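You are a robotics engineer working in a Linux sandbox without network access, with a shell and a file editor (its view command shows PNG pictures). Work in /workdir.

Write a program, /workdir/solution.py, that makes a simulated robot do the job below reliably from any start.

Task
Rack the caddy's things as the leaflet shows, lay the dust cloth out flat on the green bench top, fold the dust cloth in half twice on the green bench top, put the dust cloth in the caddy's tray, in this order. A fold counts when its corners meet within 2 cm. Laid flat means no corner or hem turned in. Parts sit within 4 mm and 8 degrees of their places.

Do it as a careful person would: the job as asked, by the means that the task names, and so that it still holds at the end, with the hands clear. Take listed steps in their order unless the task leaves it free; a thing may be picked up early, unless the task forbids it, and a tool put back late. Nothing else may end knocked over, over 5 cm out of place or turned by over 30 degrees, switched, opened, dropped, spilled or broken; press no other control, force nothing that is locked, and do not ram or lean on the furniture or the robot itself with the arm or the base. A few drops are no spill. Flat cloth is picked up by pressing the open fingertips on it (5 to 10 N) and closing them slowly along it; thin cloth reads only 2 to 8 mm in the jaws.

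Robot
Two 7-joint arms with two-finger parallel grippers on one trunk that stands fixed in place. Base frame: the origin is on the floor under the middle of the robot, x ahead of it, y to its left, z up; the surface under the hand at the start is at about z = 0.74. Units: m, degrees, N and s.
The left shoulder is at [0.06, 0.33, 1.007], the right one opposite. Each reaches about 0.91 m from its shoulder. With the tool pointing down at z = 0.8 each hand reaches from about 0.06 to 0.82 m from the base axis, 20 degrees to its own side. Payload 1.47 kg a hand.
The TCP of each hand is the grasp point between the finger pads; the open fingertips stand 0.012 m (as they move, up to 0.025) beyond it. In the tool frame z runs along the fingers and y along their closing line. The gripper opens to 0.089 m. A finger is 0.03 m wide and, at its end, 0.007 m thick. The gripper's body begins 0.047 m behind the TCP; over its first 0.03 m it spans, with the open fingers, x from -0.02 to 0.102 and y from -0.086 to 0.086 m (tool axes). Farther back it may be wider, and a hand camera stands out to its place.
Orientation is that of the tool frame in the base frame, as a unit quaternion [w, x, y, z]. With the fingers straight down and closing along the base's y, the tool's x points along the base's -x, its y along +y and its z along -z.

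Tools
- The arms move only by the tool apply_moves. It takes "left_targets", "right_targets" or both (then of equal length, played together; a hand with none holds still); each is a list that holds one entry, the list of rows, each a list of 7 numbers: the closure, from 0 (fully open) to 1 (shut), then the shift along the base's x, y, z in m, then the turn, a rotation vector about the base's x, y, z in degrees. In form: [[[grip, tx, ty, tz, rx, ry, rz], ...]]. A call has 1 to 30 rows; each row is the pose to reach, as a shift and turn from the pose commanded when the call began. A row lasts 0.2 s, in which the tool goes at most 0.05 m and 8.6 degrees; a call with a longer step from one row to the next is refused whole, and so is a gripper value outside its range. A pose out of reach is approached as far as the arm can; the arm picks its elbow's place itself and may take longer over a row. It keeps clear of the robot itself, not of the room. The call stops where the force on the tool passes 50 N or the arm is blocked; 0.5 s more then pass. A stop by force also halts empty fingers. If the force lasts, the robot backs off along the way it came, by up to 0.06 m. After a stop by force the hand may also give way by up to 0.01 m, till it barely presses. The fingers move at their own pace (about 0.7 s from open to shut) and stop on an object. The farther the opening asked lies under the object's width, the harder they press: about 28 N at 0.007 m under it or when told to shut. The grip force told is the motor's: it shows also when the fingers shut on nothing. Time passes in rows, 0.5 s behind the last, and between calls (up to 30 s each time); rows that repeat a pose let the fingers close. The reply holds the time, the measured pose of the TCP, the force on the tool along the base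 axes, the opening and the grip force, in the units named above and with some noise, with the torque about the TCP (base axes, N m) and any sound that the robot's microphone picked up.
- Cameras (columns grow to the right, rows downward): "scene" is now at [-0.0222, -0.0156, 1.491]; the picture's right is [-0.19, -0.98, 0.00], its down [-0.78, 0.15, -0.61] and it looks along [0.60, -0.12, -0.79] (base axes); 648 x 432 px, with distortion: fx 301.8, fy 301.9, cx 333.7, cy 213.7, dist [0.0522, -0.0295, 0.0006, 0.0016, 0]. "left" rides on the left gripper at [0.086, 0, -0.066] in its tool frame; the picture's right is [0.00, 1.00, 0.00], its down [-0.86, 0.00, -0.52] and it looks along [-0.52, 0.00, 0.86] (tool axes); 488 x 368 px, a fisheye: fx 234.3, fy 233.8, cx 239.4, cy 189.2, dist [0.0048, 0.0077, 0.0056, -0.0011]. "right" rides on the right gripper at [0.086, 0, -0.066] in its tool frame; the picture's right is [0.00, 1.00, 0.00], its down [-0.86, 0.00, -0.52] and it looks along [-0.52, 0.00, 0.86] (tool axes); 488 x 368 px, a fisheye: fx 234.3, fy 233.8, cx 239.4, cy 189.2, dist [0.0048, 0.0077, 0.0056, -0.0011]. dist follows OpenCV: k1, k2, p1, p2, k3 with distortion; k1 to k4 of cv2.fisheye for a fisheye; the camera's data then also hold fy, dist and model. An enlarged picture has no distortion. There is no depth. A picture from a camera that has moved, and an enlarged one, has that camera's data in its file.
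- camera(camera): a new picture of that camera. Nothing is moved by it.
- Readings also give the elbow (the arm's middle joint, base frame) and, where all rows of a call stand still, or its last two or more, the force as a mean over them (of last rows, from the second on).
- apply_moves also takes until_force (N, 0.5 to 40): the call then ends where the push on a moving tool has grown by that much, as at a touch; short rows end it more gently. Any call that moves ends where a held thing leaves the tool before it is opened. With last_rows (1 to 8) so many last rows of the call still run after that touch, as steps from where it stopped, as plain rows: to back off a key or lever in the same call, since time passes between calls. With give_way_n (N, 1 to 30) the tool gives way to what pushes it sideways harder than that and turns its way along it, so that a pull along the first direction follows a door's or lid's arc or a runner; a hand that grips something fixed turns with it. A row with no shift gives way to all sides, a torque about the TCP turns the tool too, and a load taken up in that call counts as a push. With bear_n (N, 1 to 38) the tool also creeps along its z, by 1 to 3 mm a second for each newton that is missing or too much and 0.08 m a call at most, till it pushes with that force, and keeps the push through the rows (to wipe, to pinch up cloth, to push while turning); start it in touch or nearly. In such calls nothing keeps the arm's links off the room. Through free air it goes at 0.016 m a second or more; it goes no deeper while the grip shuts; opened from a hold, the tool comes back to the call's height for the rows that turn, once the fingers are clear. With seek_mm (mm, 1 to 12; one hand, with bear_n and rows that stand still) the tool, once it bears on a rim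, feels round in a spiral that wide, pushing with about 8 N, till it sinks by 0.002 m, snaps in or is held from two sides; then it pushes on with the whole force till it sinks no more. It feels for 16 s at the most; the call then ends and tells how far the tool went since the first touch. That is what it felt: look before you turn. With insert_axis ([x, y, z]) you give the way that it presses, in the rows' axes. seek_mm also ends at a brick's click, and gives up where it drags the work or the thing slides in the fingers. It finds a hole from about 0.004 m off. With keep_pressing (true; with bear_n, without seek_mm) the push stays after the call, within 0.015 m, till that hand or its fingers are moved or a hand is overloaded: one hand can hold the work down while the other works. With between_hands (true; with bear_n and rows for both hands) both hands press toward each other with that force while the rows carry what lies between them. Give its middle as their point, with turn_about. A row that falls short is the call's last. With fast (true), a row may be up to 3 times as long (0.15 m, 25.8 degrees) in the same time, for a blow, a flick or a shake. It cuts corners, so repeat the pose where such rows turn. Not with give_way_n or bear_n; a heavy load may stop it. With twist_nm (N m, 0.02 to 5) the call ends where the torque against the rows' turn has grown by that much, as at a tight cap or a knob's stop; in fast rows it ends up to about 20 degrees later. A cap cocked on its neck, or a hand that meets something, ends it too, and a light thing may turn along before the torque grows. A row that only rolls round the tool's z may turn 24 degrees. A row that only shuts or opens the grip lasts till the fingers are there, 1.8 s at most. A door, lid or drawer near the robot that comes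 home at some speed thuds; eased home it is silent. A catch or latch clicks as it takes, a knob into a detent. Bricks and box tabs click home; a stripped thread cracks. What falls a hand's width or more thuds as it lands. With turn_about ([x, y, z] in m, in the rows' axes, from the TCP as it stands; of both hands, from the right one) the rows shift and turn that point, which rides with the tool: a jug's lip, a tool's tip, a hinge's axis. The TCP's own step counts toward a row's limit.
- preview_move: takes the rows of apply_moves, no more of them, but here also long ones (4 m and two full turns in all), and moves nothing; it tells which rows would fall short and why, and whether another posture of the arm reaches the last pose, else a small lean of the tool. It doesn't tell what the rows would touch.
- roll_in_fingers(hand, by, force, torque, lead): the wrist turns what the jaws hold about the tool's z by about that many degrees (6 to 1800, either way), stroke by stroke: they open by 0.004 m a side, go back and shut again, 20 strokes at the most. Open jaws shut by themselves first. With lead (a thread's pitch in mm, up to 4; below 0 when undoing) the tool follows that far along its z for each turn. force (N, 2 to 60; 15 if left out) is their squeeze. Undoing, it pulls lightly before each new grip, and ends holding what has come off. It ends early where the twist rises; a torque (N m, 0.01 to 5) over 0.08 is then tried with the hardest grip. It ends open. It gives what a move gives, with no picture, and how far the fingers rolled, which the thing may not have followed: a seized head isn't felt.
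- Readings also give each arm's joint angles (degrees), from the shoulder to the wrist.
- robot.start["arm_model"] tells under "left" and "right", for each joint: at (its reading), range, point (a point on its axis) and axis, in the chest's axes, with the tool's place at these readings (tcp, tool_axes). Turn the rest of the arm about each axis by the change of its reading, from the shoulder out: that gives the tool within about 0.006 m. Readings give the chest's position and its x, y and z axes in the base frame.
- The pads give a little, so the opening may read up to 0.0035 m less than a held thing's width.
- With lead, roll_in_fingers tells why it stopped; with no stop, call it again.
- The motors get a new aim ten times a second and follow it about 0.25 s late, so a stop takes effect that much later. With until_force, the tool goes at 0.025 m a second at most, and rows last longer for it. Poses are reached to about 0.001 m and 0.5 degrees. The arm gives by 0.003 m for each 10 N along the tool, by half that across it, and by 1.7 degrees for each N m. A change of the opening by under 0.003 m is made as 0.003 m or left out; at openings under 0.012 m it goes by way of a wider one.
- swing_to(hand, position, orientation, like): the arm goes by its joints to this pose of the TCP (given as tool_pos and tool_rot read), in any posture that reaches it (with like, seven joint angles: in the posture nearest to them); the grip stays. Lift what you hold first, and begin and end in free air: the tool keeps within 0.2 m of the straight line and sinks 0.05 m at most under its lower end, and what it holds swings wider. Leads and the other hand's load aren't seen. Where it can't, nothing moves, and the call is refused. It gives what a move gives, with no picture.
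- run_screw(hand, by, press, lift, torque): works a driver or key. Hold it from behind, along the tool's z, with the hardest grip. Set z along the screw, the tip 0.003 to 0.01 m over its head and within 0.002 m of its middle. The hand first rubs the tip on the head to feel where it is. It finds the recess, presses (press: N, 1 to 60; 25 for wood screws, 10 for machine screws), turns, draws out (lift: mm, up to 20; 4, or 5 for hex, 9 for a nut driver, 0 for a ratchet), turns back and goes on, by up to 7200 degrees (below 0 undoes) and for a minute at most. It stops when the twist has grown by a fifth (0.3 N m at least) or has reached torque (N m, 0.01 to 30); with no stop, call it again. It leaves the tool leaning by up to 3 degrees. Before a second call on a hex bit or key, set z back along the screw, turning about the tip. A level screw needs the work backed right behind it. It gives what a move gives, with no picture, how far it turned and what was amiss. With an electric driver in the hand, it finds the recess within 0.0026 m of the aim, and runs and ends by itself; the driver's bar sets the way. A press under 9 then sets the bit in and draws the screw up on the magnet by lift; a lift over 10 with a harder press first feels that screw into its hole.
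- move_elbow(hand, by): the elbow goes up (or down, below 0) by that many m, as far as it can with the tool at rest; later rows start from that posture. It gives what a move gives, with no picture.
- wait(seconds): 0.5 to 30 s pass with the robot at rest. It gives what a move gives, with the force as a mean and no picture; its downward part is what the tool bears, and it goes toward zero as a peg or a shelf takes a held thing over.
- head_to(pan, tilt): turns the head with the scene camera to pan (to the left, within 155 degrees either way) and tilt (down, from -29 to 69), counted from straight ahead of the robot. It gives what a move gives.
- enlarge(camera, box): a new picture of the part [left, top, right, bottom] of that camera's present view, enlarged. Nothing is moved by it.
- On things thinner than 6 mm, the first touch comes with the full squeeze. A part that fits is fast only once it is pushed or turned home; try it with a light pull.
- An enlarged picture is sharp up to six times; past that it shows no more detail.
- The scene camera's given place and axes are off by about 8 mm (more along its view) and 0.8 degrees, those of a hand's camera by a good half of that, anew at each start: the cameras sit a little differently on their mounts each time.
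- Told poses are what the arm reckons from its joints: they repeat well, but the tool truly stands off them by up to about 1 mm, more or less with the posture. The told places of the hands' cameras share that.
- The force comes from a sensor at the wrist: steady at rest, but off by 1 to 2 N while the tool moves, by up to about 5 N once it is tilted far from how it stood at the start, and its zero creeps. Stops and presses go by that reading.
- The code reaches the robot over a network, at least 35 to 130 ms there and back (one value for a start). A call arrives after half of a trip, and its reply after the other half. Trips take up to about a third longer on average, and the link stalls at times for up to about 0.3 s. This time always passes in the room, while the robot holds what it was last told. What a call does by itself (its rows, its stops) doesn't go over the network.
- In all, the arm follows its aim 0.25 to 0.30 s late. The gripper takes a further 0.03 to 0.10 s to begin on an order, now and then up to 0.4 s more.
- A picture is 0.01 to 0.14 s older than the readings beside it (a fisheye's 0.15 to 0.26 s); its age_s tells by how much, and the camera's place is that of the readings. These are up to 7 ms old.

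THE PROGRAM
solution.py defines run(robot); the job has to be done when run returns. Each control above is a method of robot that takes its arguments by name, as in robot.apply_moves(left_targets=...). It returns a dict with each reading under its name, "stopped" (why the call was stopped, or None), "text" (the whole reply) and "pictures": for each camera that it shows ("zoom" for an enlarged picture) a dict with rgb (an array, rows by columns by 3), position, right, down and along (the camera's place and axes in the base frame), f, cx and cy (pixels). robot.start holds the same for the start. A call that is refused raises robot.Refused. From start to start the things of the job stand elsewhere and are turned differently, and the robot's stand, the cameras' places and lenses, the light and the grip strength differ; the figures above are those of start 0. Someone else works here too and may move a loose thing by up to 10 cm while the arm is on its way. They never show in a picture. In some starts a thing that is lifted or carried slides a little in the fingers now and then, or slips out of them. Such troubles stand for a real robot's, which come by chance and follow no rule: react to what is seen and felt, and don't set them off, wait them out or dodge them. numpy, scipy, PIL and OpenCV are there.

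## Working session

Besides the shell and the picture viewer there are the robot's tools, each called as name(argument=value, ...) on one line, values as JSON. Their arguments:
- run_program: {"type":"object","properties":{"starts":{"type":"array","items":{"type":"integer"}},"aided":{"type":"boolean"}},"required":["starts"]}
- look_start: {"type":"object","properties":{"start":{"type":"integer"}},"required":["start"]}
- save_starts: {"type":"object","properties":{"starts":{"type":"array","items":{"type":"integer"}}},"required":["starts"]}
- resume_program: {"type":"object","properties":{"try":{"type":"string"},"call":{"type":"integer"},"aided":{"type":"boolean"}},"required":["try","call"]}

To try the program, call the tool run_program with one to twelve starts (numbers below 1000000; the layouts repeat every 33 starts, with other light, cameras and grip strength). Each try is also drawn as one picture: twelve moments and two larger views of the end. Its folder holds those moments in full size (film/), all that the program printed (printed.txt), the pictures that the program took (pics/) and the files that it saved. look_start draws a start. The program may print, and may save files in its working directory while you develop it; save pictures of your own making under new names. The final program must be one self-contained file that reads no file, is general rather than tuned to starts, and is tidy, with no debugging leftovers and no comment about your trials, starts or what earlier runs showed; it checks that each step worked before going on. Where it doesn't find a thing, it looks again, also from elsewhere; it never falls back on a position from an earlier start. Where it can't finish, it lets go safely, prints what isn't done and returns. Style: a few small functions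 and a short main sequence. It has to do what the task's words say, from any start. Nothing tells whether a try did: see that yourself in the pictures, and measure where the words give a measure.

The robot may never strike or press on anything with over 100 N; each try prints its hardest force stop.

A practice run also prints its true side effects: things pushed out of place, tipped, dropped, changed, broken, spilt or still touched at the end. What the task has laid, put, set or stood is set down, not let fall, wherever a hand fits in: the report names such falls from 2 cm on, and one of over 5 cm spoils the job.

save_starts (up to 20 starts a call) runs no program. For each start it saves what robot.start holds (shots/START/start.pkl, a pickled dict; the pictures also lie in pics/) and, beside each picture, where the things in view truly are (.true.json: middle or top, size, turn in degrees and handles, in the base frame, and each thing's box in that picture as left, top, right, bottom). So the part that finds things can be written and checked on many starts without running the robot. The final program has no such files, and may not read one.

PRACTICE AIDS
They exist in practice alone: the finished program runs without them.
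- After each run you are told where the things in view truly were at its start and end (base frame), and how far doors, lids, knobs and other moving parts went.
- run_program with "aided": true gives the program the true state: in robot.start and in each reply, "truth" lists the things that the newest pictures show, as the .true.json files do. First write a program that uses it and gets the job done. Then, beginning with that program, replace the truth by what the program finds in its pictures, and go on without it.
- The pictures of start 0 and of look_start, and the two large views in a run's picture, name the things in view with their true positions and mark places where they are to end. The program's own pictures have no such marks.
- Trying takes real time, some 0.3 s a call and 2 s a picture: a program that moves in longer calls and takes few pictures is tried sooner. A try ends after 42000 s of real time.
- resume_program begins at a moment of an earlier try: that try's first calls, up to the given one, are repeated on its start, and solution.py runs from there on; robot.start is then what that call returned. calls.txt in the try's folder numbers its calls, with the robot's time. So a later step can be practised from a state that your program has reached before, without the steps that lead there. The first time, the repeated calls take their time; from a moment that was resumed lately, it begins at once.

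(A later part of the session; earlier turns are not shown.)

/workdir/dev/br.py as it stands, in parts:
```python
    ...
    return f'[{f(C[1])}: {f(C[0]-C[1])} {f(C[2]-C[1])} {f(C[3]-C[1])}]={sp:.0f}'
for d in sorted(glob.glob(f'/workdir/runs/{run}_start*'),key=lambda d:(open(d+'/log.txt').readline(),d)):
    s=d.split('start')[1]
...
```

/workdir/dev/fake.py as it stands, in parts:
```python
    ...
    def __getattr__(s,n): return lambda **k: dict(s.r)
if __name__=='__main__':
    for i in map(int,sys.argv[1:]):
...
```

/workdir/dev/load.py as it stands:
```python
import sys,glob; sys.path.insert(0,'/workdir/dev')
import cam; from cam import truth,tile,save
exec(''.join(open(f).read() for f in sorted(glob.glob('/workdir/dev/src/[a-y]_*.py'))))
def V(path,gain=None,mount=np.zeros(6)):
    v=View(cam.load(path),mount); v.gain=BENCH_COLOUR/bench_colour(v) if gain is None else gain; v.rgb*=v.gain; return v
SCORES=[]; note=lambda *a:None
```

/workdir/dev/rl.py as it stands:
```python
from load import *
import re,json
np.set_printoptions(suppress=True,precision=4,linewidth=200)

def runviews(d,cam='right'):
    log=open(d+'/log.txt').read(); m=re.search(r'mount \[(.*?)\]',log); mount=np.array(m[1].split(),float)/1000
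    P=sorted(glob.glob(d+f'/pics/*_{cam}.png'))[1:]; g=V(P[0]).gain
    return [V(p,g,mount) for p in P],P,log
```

```bash
cd /workdir; tail -n 8 runs/028_start21/log.txt | cut -c1-400; tail -n 14 runs/028_start21/calls.txt | cut -c1-250; dev/py br.py 028
```

```text
pinched t=367.0 l:[0.6273, 0.0914, 0.7646] [-90.0, -0.0, 0.0] F[-0.1, -0.5, -0.9] T[0.07, -0.04, -0.02] w0.0023 g27.8 r:[0.6292, -0.1978, 0.7661] [90.0, -0.0, -0.0] F[-0.4, 0.4, 0.0] T[-0.06, -0.07, -0.01] w0.0023 g27.4 
strip [ 0.0674 -0.0476 -9.9165] size [164. 335.] corners [ 13. 136.] [ -29. -230.]
  peek true [[14, 140, 1], [11, 132, 3], [-24, -200, -4], [-23, -200, -5]] top 0.769 open 0.51 spread 342
hem t=397.6 l:[0.4514, -0.181, 0.7476] [90.0, 51.0, -0.0] F[2.2, -0.2, 7.1] T[0.09, -0.34, 0.02] w0.0029 g27.6 
FAILED in call swing_to was refused: it found no way there; nothing moved
Stopped, because swing_to was refused: it found no way there; nothing moved. Not done: fold it twice, put it in the tray, slide the caddy back.
NOTE set down
HOME t 425.2 true [[-602, 325, -5], [-596, 318, -3], [-592, 318, 3], [-592, 326, 3]] top 0.769 open 0.25 spread 15
215 401.2 s apply_moves
216 405.1 s apply_moves
217 406.5 s apply_moves
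218 408.8 s apply_moves
219 409.8 s apply_moves
220 412.4 s apply_moves
221 413.6 s apply_moves
222 414.7 s apply_moves
223 416.0 s apply_moves
224 417.0 s apply_moves
225 418.8 s apply_moves
226 421.2 s swing_to
227 425.2 s swing_to
228 425.3 s camera
== 15(15) 0 take8 lay d85 d14 
  strip [163 330]  [23 72] [-28 -304] [16,58 3,11 | -25,-272 0,3] 
  F[14,58: 3,10 -2,-5 4,0]=18 166x155 P[-20,55: 2,10 -2,-4 4,3]=15 169x155 I[79,-73: -1,-13 -1,-2 -2,-5]=13 o.21 H=13 o.21
== 17(17) 0 take10 ~ !LOST t=40.3 r:[0.619, -0.2197, 0.8384] [-20.0, 0.0, 0.0] F[0.0, 0.0, 0 ~ !LOST t=115.2 r:[0.6863, -0.2273, 0.8913] [-5.0, 0.0, 0.0] F[-0.2, 0.1, lay d87 d13 d12 
  strip [159 328]  [7 190] [-33 -180] [12,180 3,11 | -27,-151 -1,2] 
  F[7,177: 2,11 -2,2 4,11]=13 167x160 P[-24,173: 2,11 -2,3 3,13]=14 169x160 I[-82,71: 1,9 0,7 4,14]=15 o.24 H=15 o.24
== 21(21) 0 take8 lay d81 d14 
  strip [164 335]  [13 136] [-29 -230] [11,132 3,8 | -24,-200 1,0] !FAILED in call swing_to was refused: it found no way there; nothing mo !Stopped, because swing_to was refused: it found no way there; nothing  !NOTE set down H=15 o.25
== 22(22) 0 take8 ~ lay d77 d12 
  strip [161 328]  [15 91] [-36 -279] [11,82 0,9 | -26,-252 2,3] 
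  F[8,83: 0,10 -3,6 7,5]=10 169x150 P[-21,87: 0,9 -1,6 6,1]=12 171x149 I[-76,78: -5,6 -3,5 2,-3]=13 o.23 H=12 o.23
== 24(24) 0 take8 lay d79 d12 
  strip [166 334]  [24 125] [-9 -233] [13,130 3,7 | -27,-202 1,0] 
  F[10,128: 2,7 -5,-4 2,6]=14 165x159 P[-20,125: 2,7 -5,-2 2,10]=14 168x160 I[-79,69: 0,10 -3,4 0,16]=16 o.23 H=17 o.24
== 25(25) 0 take8 ~ !NOTE set down !NOTE set down !NOTE set down !FAILED in spread_cloth the cloth would not lie flat !Stopped, because the cloth would not lie flat. Not done: lay the cloth !NOTE set down H=316 o.43
== 27(27) 0 take8 lay d83 d11 
  strip [164 333]  [15 172] [-21 -192] [10,171 4,8 | -30,-164 3,4] 
  F[8,170: 3,9 -3,1 7,6]=13 165x158 P[-25,167: 3,10 -3,3 6,10]=14 166x159 I[108,-71: 3,-7 -6,-12 -15,-18]=23 o.23 H=23 o.22
== 30(30) 0 take8 lay d78 d11 
  strip [164 332]  [20 126] [-37 -245] [12,118 4,10 | -30,-213 2,3] 
  F[15,127: 5,10 -9,-10 0,-3]=25 171x162 P[-13,126: 4,10 -10,-10 -2,-3]=25 174x161 I[-75,73: 1,7 -7,-6 -1,0]=19 o.21 H=19 o.21
== 31(31) 0 take8 lay d83 d12 
  strip [166 336]  [18 190] [-34 -187] [14,179 2,10 | -30,-153 1,3] 
  F[13,183: 2,9 -8,-4 -4,-8]=19 173x163 P[-12,180: 1,10 -8,-3 -5,-8]=20 173x163 I[-73,-73: -11,0 2,-7 11,-5]=24 o.24 !NOTE WRONG purple tape 0.0391 H=22 o.25
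== 46(13) 0 take8 !NOTE set down !NOTE set down !NOTE set down !FAILED in spread_cloth the cloth would not lie flat !Stopped, because the cloth would not lie flat. Not done: lay the cloth !NOTE set down H=315 o.43
== 51(18) 0 take8 !FAILED in pinch the fingers felt nothing under them !NOTE set down !FAILED in pinch the fingers felt nothing under them !NOTE set down lay d246 !NOTE set down !FAILED in spread_cloth the cloth would not lie flat !Stopped, because the cloth would not lie flat. Not done: lay the cloth !NOTE set down H=293 o.25
== 70(4) 0 take8 lay d88 d13 
  strip [164 331]  [16 83] [-35 -285] [8,76 0,8 | -32,-256 3,1] 
  F[3,75: 0,8 0,2 10,11]=16 164x158 P[-22,74: -1,8 -1,2 8,13]=16 165x159 I[80,-70: 1,-7 -4,-5 -11,-14]=18 o.23 H=19 o.24
```

```bash
cd /workdir; cat dev/st3.py | head -30; dev/py br.py 027 "" v | cut -c1-420
```

```text
import sys,glob,re,json,numpy as np
for d in sorted(glob.glob(f'/workdir/runs/{sys.argv[1]}_start*')):
    L=open(d+'/log.txt').read().split('\n')
    if 'PUSHED' not in L: continue
    i=L.index('PUSHED'); x0=float([l for l in L if l.startswith('zone')][0].split()[-1])
    out=[d.split('start')[1].rjust(3)]; f=lambda v:'%d,%d,%d'%tuple(np.round(v))
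    for l in L[i-3:]:
        m=re.match(r'(hem|laid) t=\S+ r:(\[.*?\]) (\[.*?\]).*? w(\S+) g(\S+)',l)
        if m: H=(np.array(json.loads(m[2]))-[x0,0,.74])*1000; out+=[m[1],'w%.1f'%(float(m[4])*1000)]+([m[3].replace('.0','').replace(' ','')] if m[1]=='laid' else [])
        m=re.search(r'true (\[\[.*?\]\])',l)
        if m and not l.startswith('HOME'):
            C=np.array(json.loads(m[1])); out+=['%d'%max(np.linalg.norm(a-b) for a in C for b in C)]
            if 'hem true' in l: out+=['('+' '.join(f(c-H) for c in C)+')']
    print(*out)Traceback (most recent call last):
  File "/workdir/dev/br.py", line 20, in <module>
    elif l.startswith('strip'): stage='strip'; out.append('\n  strip '+re.sub(r'[ .]+',' ',l.split('size')[1]).replace('corners','').replace('[ ','[').replace(' ]',']').strip())
                                                                                           ~~~~~~~~~~~~~~~^^^
IndexError: list index out of range
```

```bash
cd /workdir; cat > dev/st6.py <<'E'
"""st6.py RUN: true corners at each logged stage of fold 2, relative to the left corner before it"""
import sys,glob,re,json,numpy as np
for d in sorted(glob.glob(f'/workdir/runs/{sys.argv[1]}_start*'),key=lambda d:(open(d+'/log.txt').readline(),d)):
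    L=open(d+'/log.txt').read().split('\n')
    if 'FOLD2' not in L: continue
    a=[k for k,l in enumerate(L) if l.startswith('strip')][0]; b=L.index('FOLD2')
    out=[d.split('start')[1].rjust(3),L[0][8:]]; O=None; f=lambda v:'%d,%d'%tuple(np.round(v[:2]))
    for l in L[a:b]:
        m=re.search(r'(\w*) true (\[\[.*?\]\])',l)
        if m:
            C=np.array(json.loads(m[2]))
            if O is None: O=C[1]
            out+=[f"| {m[1][:3]} {f(C[1]-O)} {f(C[0]-C[1])} ; {f(C[2]-O)} {f(C[3]-C[2])},{C[3][2]-C[2][2]}"]
    print(*out)
E
dev/py st6.py 027; ls runs/028_start30/pics | tail -n 30 | tr '\n' ' '
```

```text
  2 0 | pee 0,0 3,7 ; -40,-336 3,4,-3 | hem 0,-2 3,8 ; -37,-333 4,3,-6 | pee 0,-2 3,8 ; -5,-169 4,-2,-4 | pee 1,-2 2,8 ; 10,-10 6,3,-5 |  0,-1 3,7 ; -9,-6 11,0,3
 66 0 | pee 0,0 1,12 ; -33,-331 0,3,-2 | hem 0,0 1,12 ; -28,-328 2,3,-4 | pee 0,-2 0,12 ; 5,-164 2,-1,-4 | pee 0,-1 0,12 ; 20,-5 3,0,-2 |  -3,-1 1,12 ; 2,0 9,6,-1
 67 0 | pee 0,0 3,8 ; -34,-333 0,2,-2 | hem 0,0 3,8 ; -32,-332 2,1,-4 | pee 0,-1 3,7 ; 5,-163 3,-1,-3 | pee 2,-1 2,8 ; 17,1 4,3,-3 |  -1,0 3,8 ; -3,1 4,6,2
 69 0 | pee 0,0 3,9 ; -39,-331 -1,2,-3 | hem -1,0 3,9 ; -36,-329 1,1,-2 | pee -1,-2 3,10 ; -4,-166 2,-1,-1 | pee 0,0 2,9 ; 13,-6 3,3,-1 |  -5,-1 2,9 ; -4,-3 6,10,-3
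 72 0 | pee 0,0 1,11 ; -40,-333 3,4,-4 | hem -1,-1 1,11 ; -36,-332 3,5,-4 | pee -1,-1 1,11 ; 0,-164 2,-1,-4 | pee 0,2 1,11 ; 14,-2 4,0,-3 |  -3,3 1,11 ; -8,4 8,-3,2
108 1 | pee 0,0 3,13 ; -36,-331 -2,5,-3 | hem 0,-1 2,13 ; -35,-330 3,5,-3 | pee 0,0 3,12 ; 0,-165 1,-1,-4 | pee 1,4 3,13 ; 16,-3 3,-1,-2 |  -2,5 3,13 ; -6,1 4,1,2
109 1 | pee 0,0 6,10 ; -41,-334 3,6,-3 | hem 0,0 5,10 ; -38,-333 4,6,-5 | pee 0,0 5,10 ; -3,-167 3,-1,-6 | pee 2,1 5,10 ; 12,-5 5,-1,-4 |  -3,2 5,10 ; -10,2 9,2,2
111 1 | pee 0,0 2,9 ; -44,-334 1,4,-4 | hem 0,0 2,8 ; -39,-331 2,4,-3 | pee 0,-1 2,9 ; -3,-164 1,-1,-3 | pee 1,1 2,8 ; 10,-5 3,1,-2 |  -3,1 2,8 ; -10,5 6,-1,3
131 1 | pee 0,0 1,9 ; -39,-330 1,0,-2 | hem -1,-1 2,9 ; -29,-325 2,0,-5 | pee 0,-2 0,9 ; 1,-165 6,-2,-2 | pee 0,-1 1,9 ; 14,-11 5,6,-3 |  -5,-1 1,9 ; -8,-3 9,10,-2
 41 1 | pee 0,0 2,9 ; -41,-333 1,3,-2 | hem 0,0 2,9 ; -38,-330 3,2,-4 | pee 0,0 2,9 ; -8,-169 3,-1,-3 | pee 1,-1 2,9 ; 14,-10 4,2,-2 |  -11,0 3,10 ; -20,-1 5,1,3
 44 1 | pee 0,0 0,10 ; -34,-331 0,2,-2 | hem -1,0 1,10 ; -29,-327 2,0,-4 | pee 0,0 0,10 ; 5,-162 5,-2,-3 | pee 0,0 0,10 ; 14,-2 5,4,-3 |  -4,0 0,10 ; -4,3 9,8,1
181_zoom.json 181_zoom.png 183_zoom.json 183_zoom.png 184_scene.json 184_scene.png 186_zoom.json 186_zoom.png 210_zoom.json 210_zoom.png 222_zoom.json 222_zoom.png 237_zoom.json 237_zoom.png 255_zoom.json 255_zoom.png 257_right.json 257_right.png 259_zoom.json 259_zoom.png 267_zoom.json 267_zoom.png 280_zoom.json 280_zoom.png 283_right.json 283_right.png 291_right.json 291_right.png 294_scene.json 294_scene.png 
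```

```bash
cd /workdir; cat > dev/st7.py <<'E'
"""st7.py RUN: side lengths when flat and after fold 1"""
import sys,glob,re,json,numpy as np
for d in sorted(glob.glob(f'/workdir/runs/{sys.argv[1]}_start*'),key=lambda d:(open(d+'/log.txt').readline(),d)):
    L=open(d+'/log.txt').read().split('\n')
    if 'FLAT' not in L or not any(l.startswith('strip') for l in L): continue
    a=L.index('FLAT'); b=[k for k,l in enumerate(L) if l.startswith('strip')][0]
    g=lambda l:np.array(json.loads(re.search(r'true (\[\[.*?\]\])',l)[1]))
    F=g([l for l in L[:a] if ' true [[' in l][-1]); S=g([l for l in L[b:] if ' true [[' in l][0]); n=lambda v:int(round(np.linalg.norm(v[:2])))
    print(d.split('start')[1].rjust(3),(F-F[0]*[0,1,0]).tolist(),'near',n(F[1]-F[2]),'far',n(F[0]-F[3]),'left',n(F[0]-F[1]),'right',n(F[2]-F[3]),'| near',n(S[1]-S[2]),'far',n(S[0]-S[3]),(S[0]-S[1]).tolist(),(S[3]-S[2]).tolist())
E
dev/py st7.py 028; dev/py st7.py 027
cat > dev/l.py <<'E'
from rl import *
import cv2,numpy as np
ims=[cv2.imread(f'/workdir/runs/028_start30/pics/{n}_zoom.png') for n in (183,186,210,222,237,280)]
print([i.shape for i in ims])
ims=[cv2.resize(i,(660,440),interpolation=cv2.INTER_AREA) for i in ims]
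cv2.imwrite('/tmp/a.png',np.vstack([np.hstack(ims[:3]),np.hstack(ims[3:])]))
E
dev/py l.py
```

```text
 15 [[351, 0, 1], [9, -12, 1], [13, -344, 3], [351, -338, 1]] near 332 far 338 left 342 right 338 | near 333 far 341 [3, 11, -1] [0, 3, -5]
 17 [[352, 0, 1], [10, -8, 1], [12, -343, 1], [352, -340, 1]] near 335 far 340 left 342 right 340 | near 333 far 343 [3, 11, -1] [-1, 2, -2]
 21 [[347, 0, 1], [4, -10, 1], [10, -343, 1], [350, -338, 1]] near 333 far 338 left 343 right 340 | near 334 far 342 [3, 8, -2] [1, 0, -1]
 22 [[349, 0, 1], [6, -10, 1], [9, -347, 1], [351, -336, 1]] near 337 far 336 left 343 right 342 | near 336 far 342 [0, 9, -2] [2, 3, -1]
 24 [[350, 0, 1], [8, -9, 1], [13, -342, 5], [352, -340, 1]] near 333 far 340 left 342 right 339 | near 334 far 342 [3, 7, -2] [1, 0, -5]
 27 [[350, 0, 1], [7, -7, 1], [6, -343, 1], [348, -338, 2]] near 336 far 338 left 343 right 342 | near 337 far 341 [4, 8, -1] [3, 4, -3]
 30 [[350, 0, 1], [7, -11, 1], [8, -345, 1], [349, -338, 2]] near 334 far 338 left 343 right 341 | near 334 far 341 [4, 10, -2] [2, 3, -3]
 31 [[351, 0, 1], [8, -6, 1], [6, -340, 1], [347, -338, 1]] near 334 far 338 left 343 right 341 | near 335 far 342 [2, 10, -2] [1, 3, -2]
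 70 [[350, 0, 1], [8, -8, 1], [8, -341, 1], [348, -339, 3]] near 333 far 339 left 342 right 340 | near 334 far 341 [0, 8, -2] [3, 1, -6]
  2 [[349, 0, 1], [6, -10, 1], [10, -348, 1], [351, -339, 2]] near 338 far 339 left 343 right 341 | near 338 far 341 [3, 7, -2] [3, 4, -3]
 66 [[352, 0, 1], [10, -13, 1], [12, -344, 1], [352, -340, 1]] near 331 far 340 left 342 right 340 | near 333 far 342 [1, 12, -2] [0, 3, -2]
 67 [[351, 0, 1], [8, -9, 1], [11, -343, 1], [350, -340, 1]] near 334 far 340 left 343 right 339 | near 335 far 341 [3, 8, -2] [0, 2, -2]
 69 [[349, 0, 1], [7, -8, 1], [11, -342, 1], [350, -337, 1]] near 334 far 337 left 342 right 339 | near 333 far 341 [3, 9, -1] [-1, 2, -3]
 72 [[348, 0, 1], [6, -11, 1], [5, -346, 1], [347, -338, 3]] near 335 far 338 left 342 right 342 | near 335 far 342 [1, 11, -2] [3, 4, -4]
108 [[351, 0, 1], [9, -10, 1], [11, -343, 1], [349, -338, 1]] near 333 far 338 left 342 right 338 | near 333 far 341 [3, 13, -2] [-2, 5, -3]
109 [[347, 0, 1], [5, -10, 1], [6, -346, 2], [348, -338, 1]] near 336 far 338 left 342 right 342 | near 337 far 341 [6, 10, -1] [3, 6, -3]
111 [[350, 0, 1], [7, -9, 1], [9, -345, 1], [350, -339, 1]] near 336 far 339 left 343 right 341 | near 337 far 342 [2, 9, -2] [1, 4, -4]
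131 [[350, 0, 1], [7, -8, 1], [9, -341, 1], [349, -339, 1]] near 333 far 339 left 343 right 340 | near 332 far 341 [1, 9, -2] [1, 0, -2]
 41 [[348, 0, 1], [6, -13, 1], [9, -346, 1], [350, -341, 1]] near 333 far 341 left 342 right 341 | near 336 far 342 [2, 9, -2] [1, 3, -2]
 44 [[350, 0, 1], [7, -10, 1], [11, -344, 1], [351, -336, 1]] near 334 far 336 left 343 right 340 | near 333 far 341 [0, 10, -2] [0, 2, -2]
[(488, 488, 3), (488, 488, 3), (488, 488, 3), (488, 488, 3), (488, 488, 3), (488, 488, 3)]
```

View /tmp/a.png

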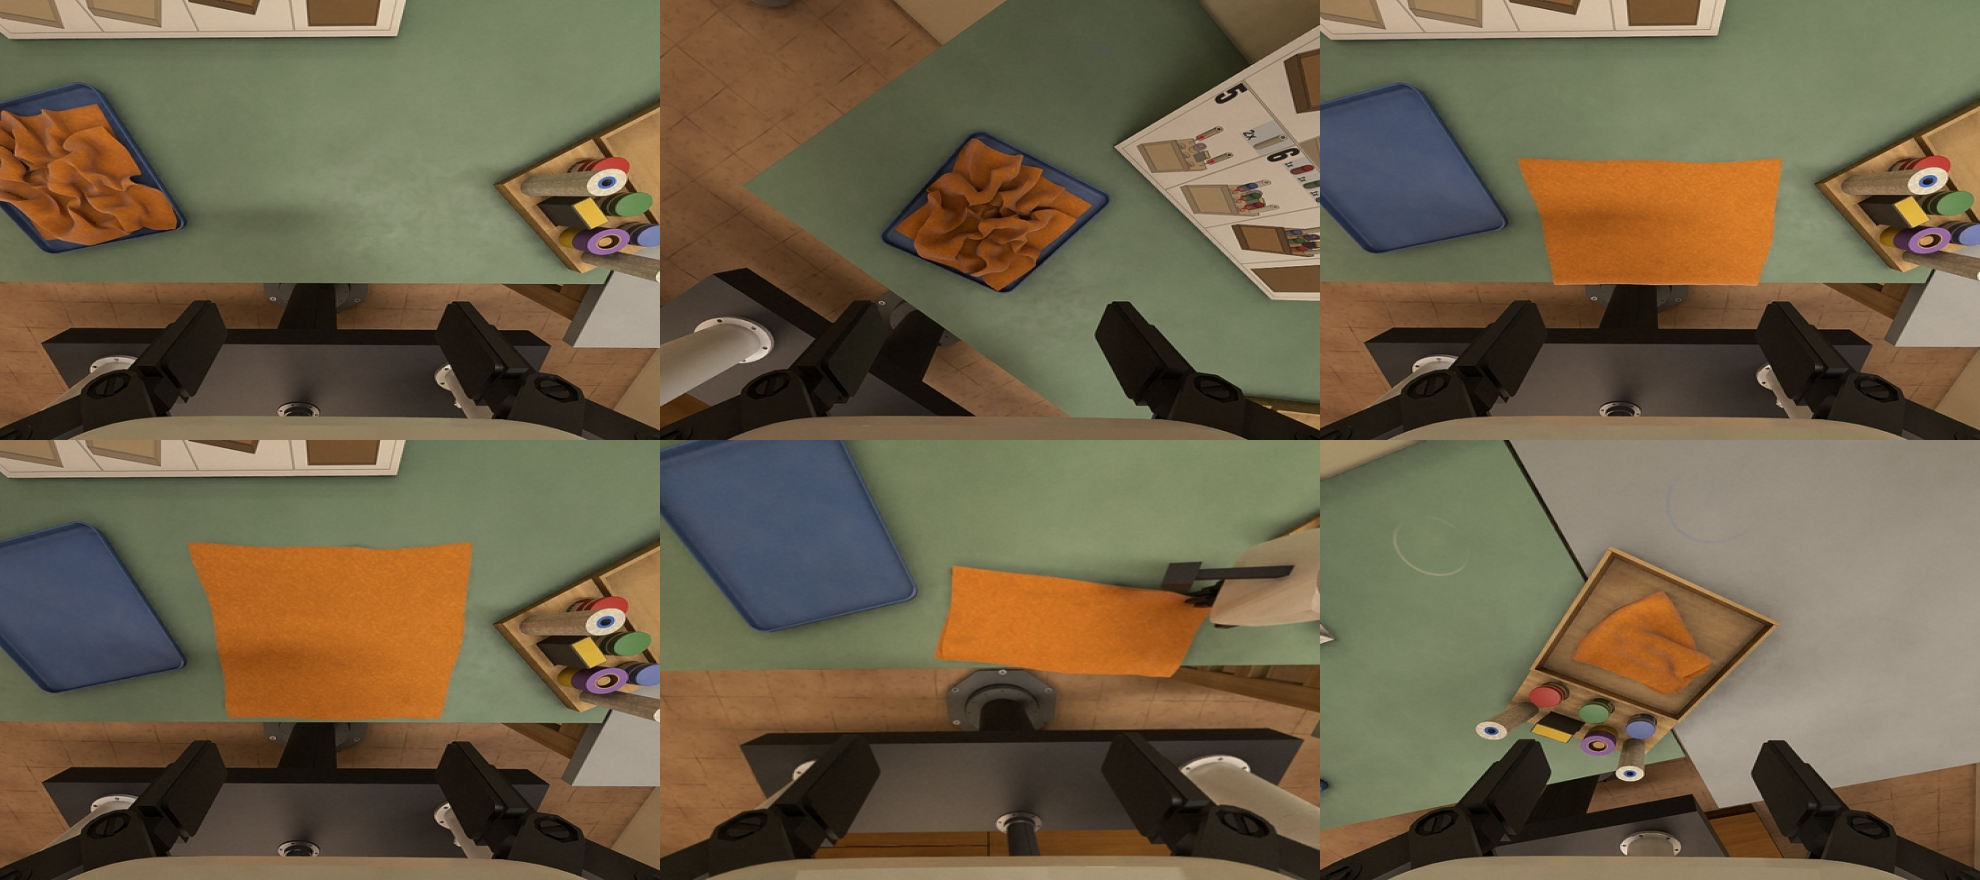

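```bash
cd /workdir; cat > dev/st8.py <<'E'
"""st8.py RUNS: corner offsets (c0,c2,c3 from c1) on the bench, at the edge and in the tray, in the packet's frame"""
import sys,glob,re,json,numpy as np
def load(runs):
    R=[]
    for run in runs:
      for d in sorted(glob.glob(f'/workdir/runs/{run}_start*'),key=lambda d:(open(d+'/log.txt').readline(),d)):
        L=open(d+'/log.txt').read().split('\n')
        if 'FOLD2' not in L: continue
        g=lambda l:np.array(json.loads(re.search(r'true (\[\[.*?\]\])',l)[1]),float)
        last=lambda tag:g([l for l in L[:L.index(tag)] if ' true [[' in l][-1]) if tag in L else None
        r=dict(s=run+'/'+d.split('start')[1],v=L[0][8:],F=last('FOLD2'),P=last('PUSHED'))
        b=[k for k,l in enumerate(L) if l.startswith('strip')][0]; r['S']=g([l for l in L[b:] if ' true [[' in l][0])
        for tag in('INTRAY','HOME'):
            l=[l for l in L if l.startswith(tag)]
            if l and any(x.startswith('INTRAY') for x in L):
                C=g(l[0])
                for k in range(4):
                    if C[1,0]<0<C[1,1]: break
                    C=np.c_[-C[:,1],C[:,0],C[:,2]]
                r[tag[0]]=C
        R.append(r)
    return R
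sp=lambda C:max(np.linalg.norm(a-b) for a in C for b in C)
f=lambda v:'%d,%d'%tuple(np.round(v[:2]))
rel=lambda C:f'{f(C[0]-C[1])} {f(C[2]-C[1])} {f(C[3]-C[2])} ={sp(C):.0f}'
if __name__=='__main__':
    R=load(sys.argv[1].split(','))
    for r in R: print(r['s'],r['v'],'S',f(r['S'][0]-r['S'][1]),f(r['S'][3]-r['S'][2]),'F',f(r['F'][1]-r['S'][1]),':',rel(r['F']),*(['| I',f(r['I'][1]),':',rel(r['I']),'z',r['I'][:,2].astype(int),'H%.0f'%sp(r['H'])] if 'H' in r else []))
    for v in sorted({r['v'] for r in R}):
      for k in 'FPIH':
        A=np.array([np.r_[(C[0]-C[1])[:2],(C[2]-C[1])[:2],(C[3]-C[2])[:2],sp(C)] for r in R if r['v']==v and (C:=r.get(k)) is not None])
        if len(A) and k in 'FI': print(v,k,len(A),A.mean(0).round(1),A.std(0).round(1))
E
dev/py st8.py 027,028
```

```text
027/2 0 S 3,7 3,4 F 0,-1 : 3,7 -9,-5 11,0 =17 | I -75,79 : 2,10 -6,9 7,-4 =11 z [1 2 4 6] H11
027/66 0 S 1,12 0,3 F -3,-1 : 1,12 5,1 9,6 =16 | I -102,74 : -5,7 5,4 8,8 =19 z [1 3 3 5] H19
027/67 0 S 3,8 0,2 F -1,0 : 3,8 -2,1 4,6 =9
027/69 0 S 3,9 -1,2 F -5,-1 : 2,9 1,-2 6,10 =14 | I -93,67 : 1,14 4,5 3,10 =17 z [1 2 3 6] H17
027/72 0 S 1,11 3,4 F -3,3 : 1,11 -5,1 8,-3 =14 | I -82,80 : -2,9 -5,0 7,-4 =15 z [1 3 4 7] H15
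027/108 1 S 3,13 -2,5 F -2,5 : 3,13 -4,-4 4,1 =19 | I -77,71 : 2,12 -4,-4 2,5 =17 z [ 9  7  7 12] H17
027/109 1 S 6,10 3,6 F -3,2 : 5,10 -7,0 9,2 =16 | I -72,73 : 7,9 -3,2 13,11 =17 z [13 11 14 14] H17
027/111 1 S 2,9 1,4 F -3,1 : 2,8 -7,4 6,-1 =10 | I -81,77 : 2,8 -7,7 3,-5 =10 z [1 3 4 6] H11
027/131 1 S 1,9 1,0 F -5,-1 : 1,9 -3,-2 9,10 =14 | I -81,69 : -2,8 -1,6 8,8 =16 z [1 3 3 5] H14
027/41 1 S 2,9 1,3 F -11,0 : 3,10 -9,-1 5,1 =17 | I -73,79 : 1,7 -3,10 -4,-16 =18 z [1 3 2 9] H17
027/44 1 S 0,10 0,2 F -4,0 : 0,10 0,3 9,8 =15 | I -81,66 : -3,9 4,8 6,10 =21 z [1 3 3 2] H21
028/15 0 S 3,11 0,3 F -2,0 : 3,10 -2,-5 6,5 =18 | I -79,73 : 1,13 1,2 1,3 =13 z [11  8 10 15] H13
028/17 0 S 3,11 -1,2 F -5,-3 : 2,11 -2,2 6,9 =13 | I -82,71 : 1,9 0,7 4,7 =15 z [1 3 2 4] H15
028/22 0 S 0,9 2,3 F -3,1 : 0,10 -3,6 10,-1 =10 | I -76,78 : -5,6 -3,5 5,-8 =13 z [1 3 4 7] H12
028/24 0 S 3,7 1,0 F -3,-2 : 2,7 -5,-4 7,10 =14 | I -79,69 : 0,10 -3,4 3,12 =16 z [1 4 5 1] H17
028/27 0 S 4,8 3,4 F -2,-1 : 3,9 -3,1 10,5 =13 | I -108,71 : -3,7 6,12 9,6 =23 z [4 5 3 4] H23
028/30 0 S 4,10 2,3 F 3,9 : 5,10 -9,-10 9,7 =25 | I -75,73 : 1,7 -7,-6 6,6 =19 z [ 1  6 12 11] H19
028/31 0 S 2,10 1,3 F -1,4 : 2,9 -8,-4 4,-4 =19 | I -73,73 : 0,11 -7,-2 2,-9 =24 z [1 3 5 8] H23
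028/70 0 S 0,8 3,1 F -5,-1 : 0,8 0,2 10,9 =16 | I -80,70 : -1,7 4,5 7,9 =18 z [1 3 3 6] H20
0 F 13 [ 2.1  9.3 -3.2 -1.2  7.7  4.5 15.2] [1.3 1.5 3.9 4.1 2.3 4.7 3.8]
0 I 12 [-0.8  9.2 -0.9  3.8  5.2  3.  16.9] [2.3 2.4 4.7 4.6 2.4 7.  3.8]
1 F 6 [ 2.3 10.  -5.   0.   7.   3.5 15.1] [1.6 1.5 3.  2.8 2.1 4.  2.7]
1 I 6 [ 1.2  8.8 -2.3  4.8  4.7  2.2 16.4] [3.2 1.6 3.3 4.6 5.3 9.7 3.2]
```

```bash
cd /workdir; ls runs/027_start69/pics | grep png | tail -n 22 | tr '\n' ' '; cat dev/rl.py | head -40; grep -n "peek" -A6 dev/old027/*.py | head -60 | cut -c1-220
```

```text
197_zoom.png 199_zoom.png 223_zoom.png 235_zoom.png 243_right.png 250_scene.png 251_zoom.png 256_left.png 258_zoom.png 260_zoom.png 271_right.png 273_zoom.png 281_zoom.png 286_right.png 289_zoom.png 291_zoom.png 293_zoom.png 297_zoom.png 301_right.png 309_right.png 312_right.png 314_zoom.png from load import *
import re,json
np.set_printoptions(suppress=True,precision=4,linewidth=200)

def runviews(d,cam='right'):
    log=open(d+'/log.txt').read(); m=re.search(r'mount \[(.*?)\]',log); mount=np.array(m[1].split(),float)/1000
    P=sorted(glob.glob(d+f'/pics/*_{cam}.png'))[1:]; g=V(P[0]).gain
    return [V(p,g,mount) for p in P],P,log
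dev/old027/debug.py:41:def _peek(s,xy,r,z=0.76):
dev/old027/debug.py-42-    if not hasattr(s,'head'): s.head=s.view('scene')
dev/old027/debug.py-43-    X=np.r_[xy,z]; u,v=s.head.pixels(X); k=302*r/distance(X,s.head.position)
dev/old027/debug.py:44:    s.call('enlarge',camera='scene',box=[int(max(0,u-1.5*k)),int(max(0,v-k)),int(min(648,u+1.5*k)),int(min(432,v+k))]); _corners(s,'peek')
dev/old027/debug.py:45:X0=[0]; Rig.seen=_seen; Rig.peek=_peek
dev/old027/debug.py-46-_move=Rig.move
dev/old027/debug.py-47-def move(s,paths,*a,**k):
dev/old027/debug.py-48-    r=_move(s,paths,*a,**k)
dev/old027/debug.py-49-    if not k.get('until_force') and not k.get('bear_n'):
dev/old027/debug.py-50-        for h,p in paths.items():
dev/old027/debug.py-51-            p=Pose(*np.atleast_2d(p)[-1]); q=s.pose(h); e=distance(p[:3],q[:3]); t=np.degrees((p.rotation*q.rotation.inv()).magnitude())
--
dev/old027/f_cloth.py:248:    rig.move({"left": in_reach("left", rig.pose("left").moved(0.08 * LEFT, 0.08))}); note('strip', strip - [X0[0], 0, 0]); rig.peek((zone.edge + 0.1, zone.y), 0.2)
dev/old027/f_cloth.py-249-    grip_hem(rig, "left", zone, placed((0, FLAP - CLOTH / 2), strip)[1])
dev/old027/f_cloth.py-250-    near, far = rig.pose("left"), rig.pose("right").but(lean_x=0, lean_y=0)
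dev/old027/f_cloth.py-251-
dev/old027/f_cloth.py-252-    def mirrored(xy, spring):
dev/old027/f_cloth.py-253-        return placed(turned(xy - strip[:2], -way) * (1, -1) + spring, strip)
dev/old027/f_cloth.py-254-
--
dev/old027/f_cloth.py:267:        rig.peek((zone.edge + 0.08, zone.y + 0.05), 0.15)
dev/old027/f_cloth.py-268-    check_cloth_held(rig, SIDE)
dev/old027/f_cloth.py-269-    free_crease(rig, "right")
dev/old027/f_cloth.py-270-    free_hem(rig, "left", -unit(way))
dev/old027/f_cloth.py-271-
dev/old027/f_cloth.py-272-
dev/old027/f_cloth.py-273-def draw_to_edge(rig, zone, packet):
--
dev/old027/f_cloth.py:293:    rig.peek((zone.edge + 0.1, hold.y - 0.08), 0.15, 0.98)
dev/old027/f_cloth.py-294-    check_cloth_held(rig, ["right"])
dev/old027/f_cloth.py-295-
dev/old027/f_cloth.py-296-
dev/old027/f_cloth.py-297-def lay_packet(rig, caddy):
dev/old027/f_cloth.py-298-    """Lays the hanging packet in the middle of the caddy's tray, with the rack not behind the hand."""
dev/old027/f_cloth.py-299-    yaw = min(wrap(caddy[2] + np.array([0, 90, 180]), bearing("right", caddy[:2])), key=lambda yaw: abs(yaw - bearing("right", caddy[:2]) + 25))
--
dev/old027/f_cloth.py:305:    rig.peek(caddy[:2], 0.16, 0.8)
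dev/old027/f_cloth.py-306-    way = ((0.075, -0.065, 0.175, 15), (0.045, -0.052, 0.15, 17), (-0.005, -0.025, 0.1, 20), (-0.035, 0.002, 0.05, 25), (-0.046, 0.004, 0.028, 27), (-0.052, -0.006, 0.012, 28))
dev/old027/f_cloth.py-307-    rig.move({"right": [pose(*key) for key in way]}, step=0.015)
dev/old027/f_cloth.py:308:    rig.log('laid'); note('joints', rig.readings['right_joint angles']); rig.peek(caddy[:2], 0.16)
dev/old027/f_cloth.py-309-    check_cloth_held(rig, ["right"])
dev/old027/f_cloth.py-310-    opened = with_width(rig.pose("right"), 0.03, unit(yaw))
dev/old027/f_cloth.py-311-    rig.move({"right": opened}, rest=1)
dev/old027/f_cloth.py-312-    rig.move({"right": [opened.moved(-0.008 * unit(yaw), 0.015), *(in_reach("right", opened.moved(-0.02 * unit(yaw), z)) for z in (0.06, 0.16))]}, step=0.01)
```

```bash
cd /workdir; cat > dev/l.py <<'E'
import cv2,numpy as np,glob,re
rows=[]
for s in (69,72):
    d=f'/workdir/runs/027_start{s}'; P=sorted(glob.glob(d+'/pics/*.png')); k=[i for i,p in enumerate(P) if p.endswith('_left.png')][-1]
    ims=[cv2.imread(p) for p in (P[k-1],P[k+1],P[k+2])]; print([i.shape for i in ims])
    rows.append(np.hstack([cv2.resize(i,(660,440)) for i in ims]))
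cv2.imwrite('/tmp/a.png',np.vstack(rows))
E
dev/py l.py
```

```text
[(436, 648, 3), (436, 648, 3), (436, 648, 3)]
[(436, 648, 3), (436, 648, 3), (436, 648, 3)]
```

View /tmp/a.png

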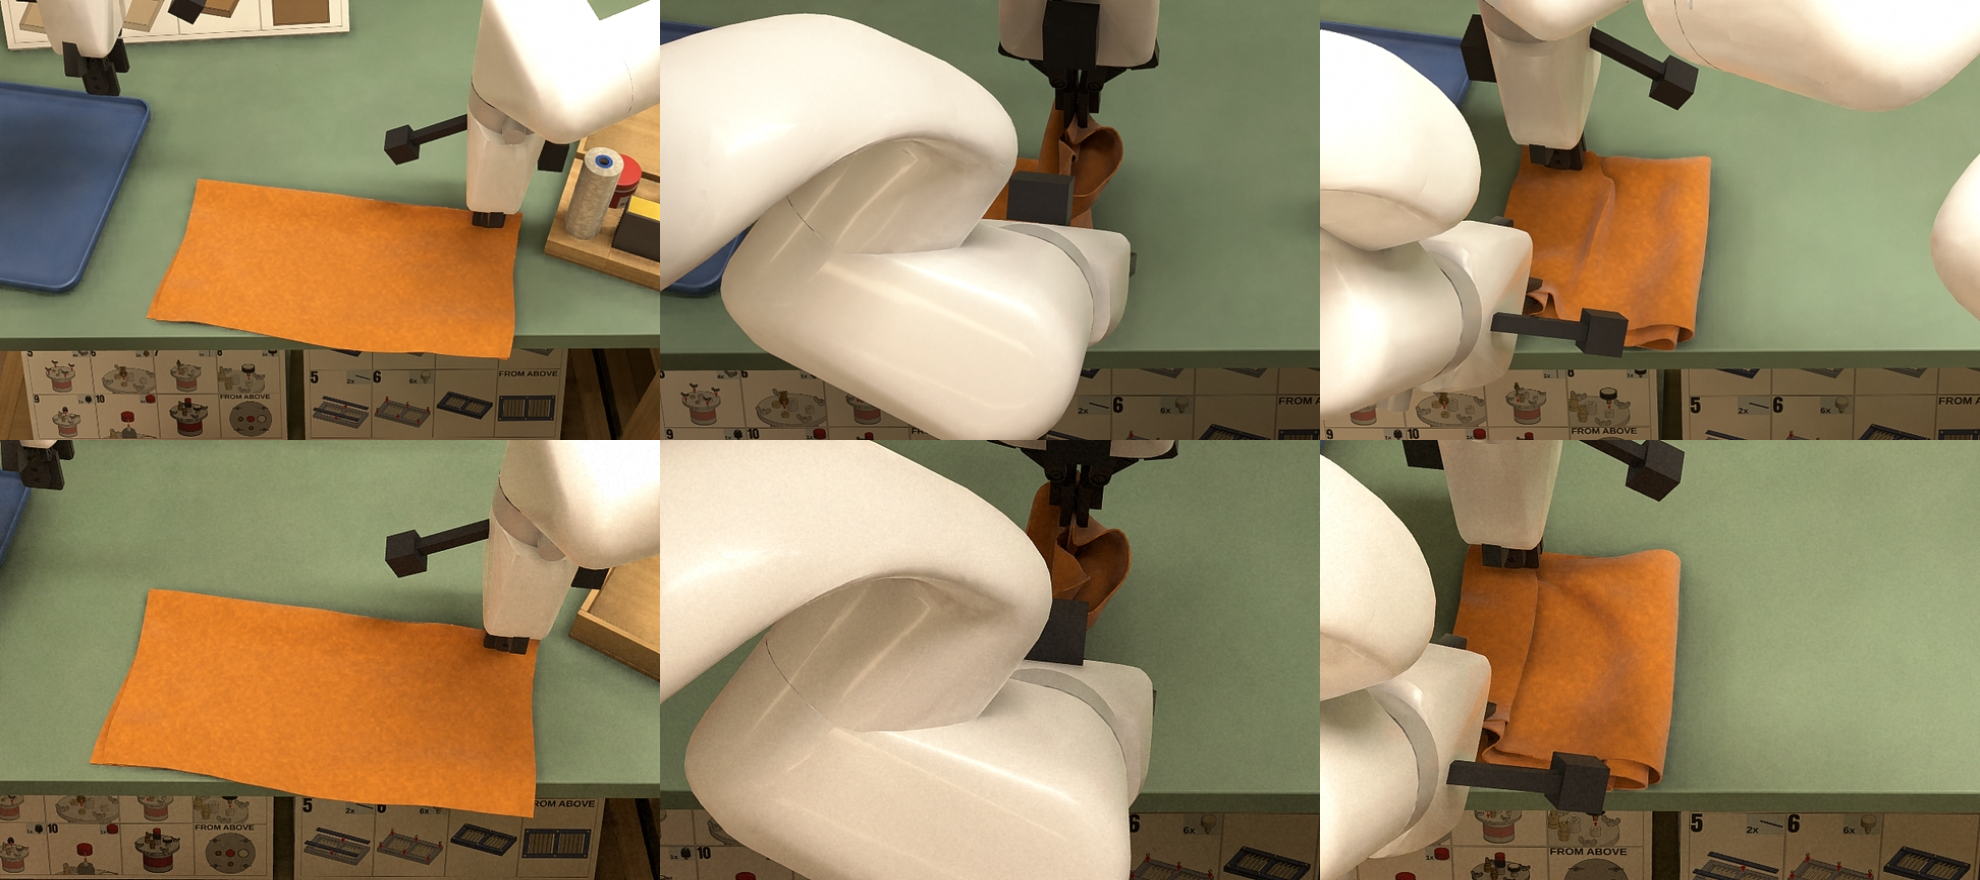

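```bash
cd /workdir; for s in 66 69 72 41 44; do grep -A4 "^laid" runs/027_start$s/log.txt | grep -v joints | cut -c1-170; grep "^INTRAY" runs/027_start$s/log.txt | cut -c1-120; grep "^survey" runs/027_start$s/log.txt | tail -n 2 | head -1; done 2>&1 | awk '!s[$0]++'
cat > dev/l.py <<'E'
import cv2,numpy as np,glob,re
rows=[]
for s in (66,41):
    d=f'/workdir/runs/027_start{s}'; P=sorted(glob.glob(d+'/pics/*_zoom.png'))
    print([(p[-12:-9],cv2.imread(p).shape[1]) for p in P[-7:]])
    ims=[cv2.imread(p) for p in P[-4:-1]]
    rows.append(np.hstack([cv2.resize(i,(660,440)) for i in ims]))
cv2.imwrite('/tmp/a.png',np.vstack(rows))
E
dev/py l.py
```

```text
laid t=488.7 r:[0.4895, -0.3985, 0.7595] [84.0, 28.0, -3.0] F[-0.4, 1.3, 3.5] T[-0.08, -0.09, 0.01] w0.0058 g27.8 
  peek true [[76, -368, 43], [77, -379, 45], [80, -375, 43], [86, -367, 37]] top 0.795 open 0.19 spread 15
INTRAY t 497.2 true [[-81, -107, 1], [-74, -102, 3], [-78, -97, 3], [-86, -89, 5]] top 0.796 open 0.2 spread 19
caddy [  0.5361  -0.4581 -96.3731] 0.6257
survey t 444.8 racked 8 loose 0 pu:0.85/0.93 sp:0.82/1.0 sl:0.82/1.0 sl:0.78/0.96 bl:0.82/1.0 gr:0.83/1.0 re:0.81/1.0
laid t=479.1 r:[0.7227, -0.3718, 0.7593] [-24.0, -9.0, -26.0] F[0.1, 0.6, 3.0] T[0.04, -0.01, 0.05] w0.0053 g27.7 
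  peek true [[350, -372, 38], [338, -366, 42], [341, -369, 41], [348, -374, 39]] top 0.785 open 0.21 spread 13
INTRAY t 486.8 true [[92, -81, 1], [93, -67, 2], [89, -72, 3], [86, -82, 6]] top 0.783 open 0.23 spread 17
caddy [ 0.6534 -0.3974 66.4525] 0.8481
survey t 503.8 racked 8 loose 0 pu:0.87/1.0 sp:0.58/0.92 sl:0.45/0.74 sl:0.46/0.62 bl:0.86/1.0 gr:0.82/1.0 re:0.79/1.0
laid t=457.2 r:[0.5043, -0.347, 0.762] [57.0, 24.0, -16.0] F[2.1, 1.2, 7.0] T[-0.26, 0.09, -0.03] w0.0056 g27.7 
  peek true [[162, -317, 37], [154, -328, 40], [154, -324, 46], [155, -329, 42]] top 0.79 open 0.23 spread 14
INTRAY t 464.9 true [[-89, -84, 1], [-80, -82, 3], [-80, -87, 4], [-76, -80, 7]] top 0.775 open 0.25 spread 15
caddy [   0.5167   -0.4205 -123.5972] 0.7183
survey t 413.3 racked 8 loose 0 pu:0.85/1.0 sp:0.76/1.0 sl:0.71/1.0 sl:0.81/1.0 bl:0.86/1.0 gr:0.82/1.0 re:0.81/1.0
laid t=447.5 r:[0.5612, -0.2819, 0.7604] [80.0, 28.0, -5.0] F[-0.1, 0.8, 3.0] T[0.01, -0.15, 0.06] w0.0069 g12.3 
  peek true [[106, -244, 25], [108, -254, 32], [108, -244, 39], [104, -259, 43]] top 0.783 open 0.23 spread 16
INTRAY t 455.6 true [[72, -86, 1], [73, -79, 3], [76, -89, 2], [80, -73, 9]] top 0.775 open 0.25 spread 18
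caddy [  0.6034  -0.3382 170.1519] 0.7937
survey t 404.5 racked 8 loose 0 pu:0.87/1.0 sp:0.82/1.0 sl:0.74/1.0 sl:0.77/1.0 bl:0.87/1.0 gr:0.81/1.0 re:0.79/1.0
laid t=482.5 r:[0.496, -0.4099, 0.7592] [53.0, 22.0, -17.0] F[-0.4, -0.2, 1.8] T[0.0, -0.14, 0.08] w0.0052 g27.8 
  peek true [[154, -381, 36], [149, -389, 37], [154, -385, 37], [164, -382, 32]] top 0.784 open 0.21 spread 17
INTRAY t 490.8 true [[-75, -84, 1], [-66, -81, 3], [-74, -77, 3], [-84, -71, 2]] top 0.783 open 0.23 spread 21
caddy [   0.5079   -0.4784 -127.0283] 0.699
survey t 437.4 racked 8 loose 0 pu:0.85/1.0 sp:0.79/1.0 sl:0.72/1.0 sl:0.76/1.0 bl:0.84/1.0 gr:0.8/1.0 re:0.79/1.0
[('267', 488), ('275', 488), ('283', 648), ('285', 648), ('287', 648), ('291', 488), ('304', 488)]
[('252', 488), ('259', 488), ('267', 648), ('269', 648), ('271', 648), ('276', 488), ('290', 488)]
```

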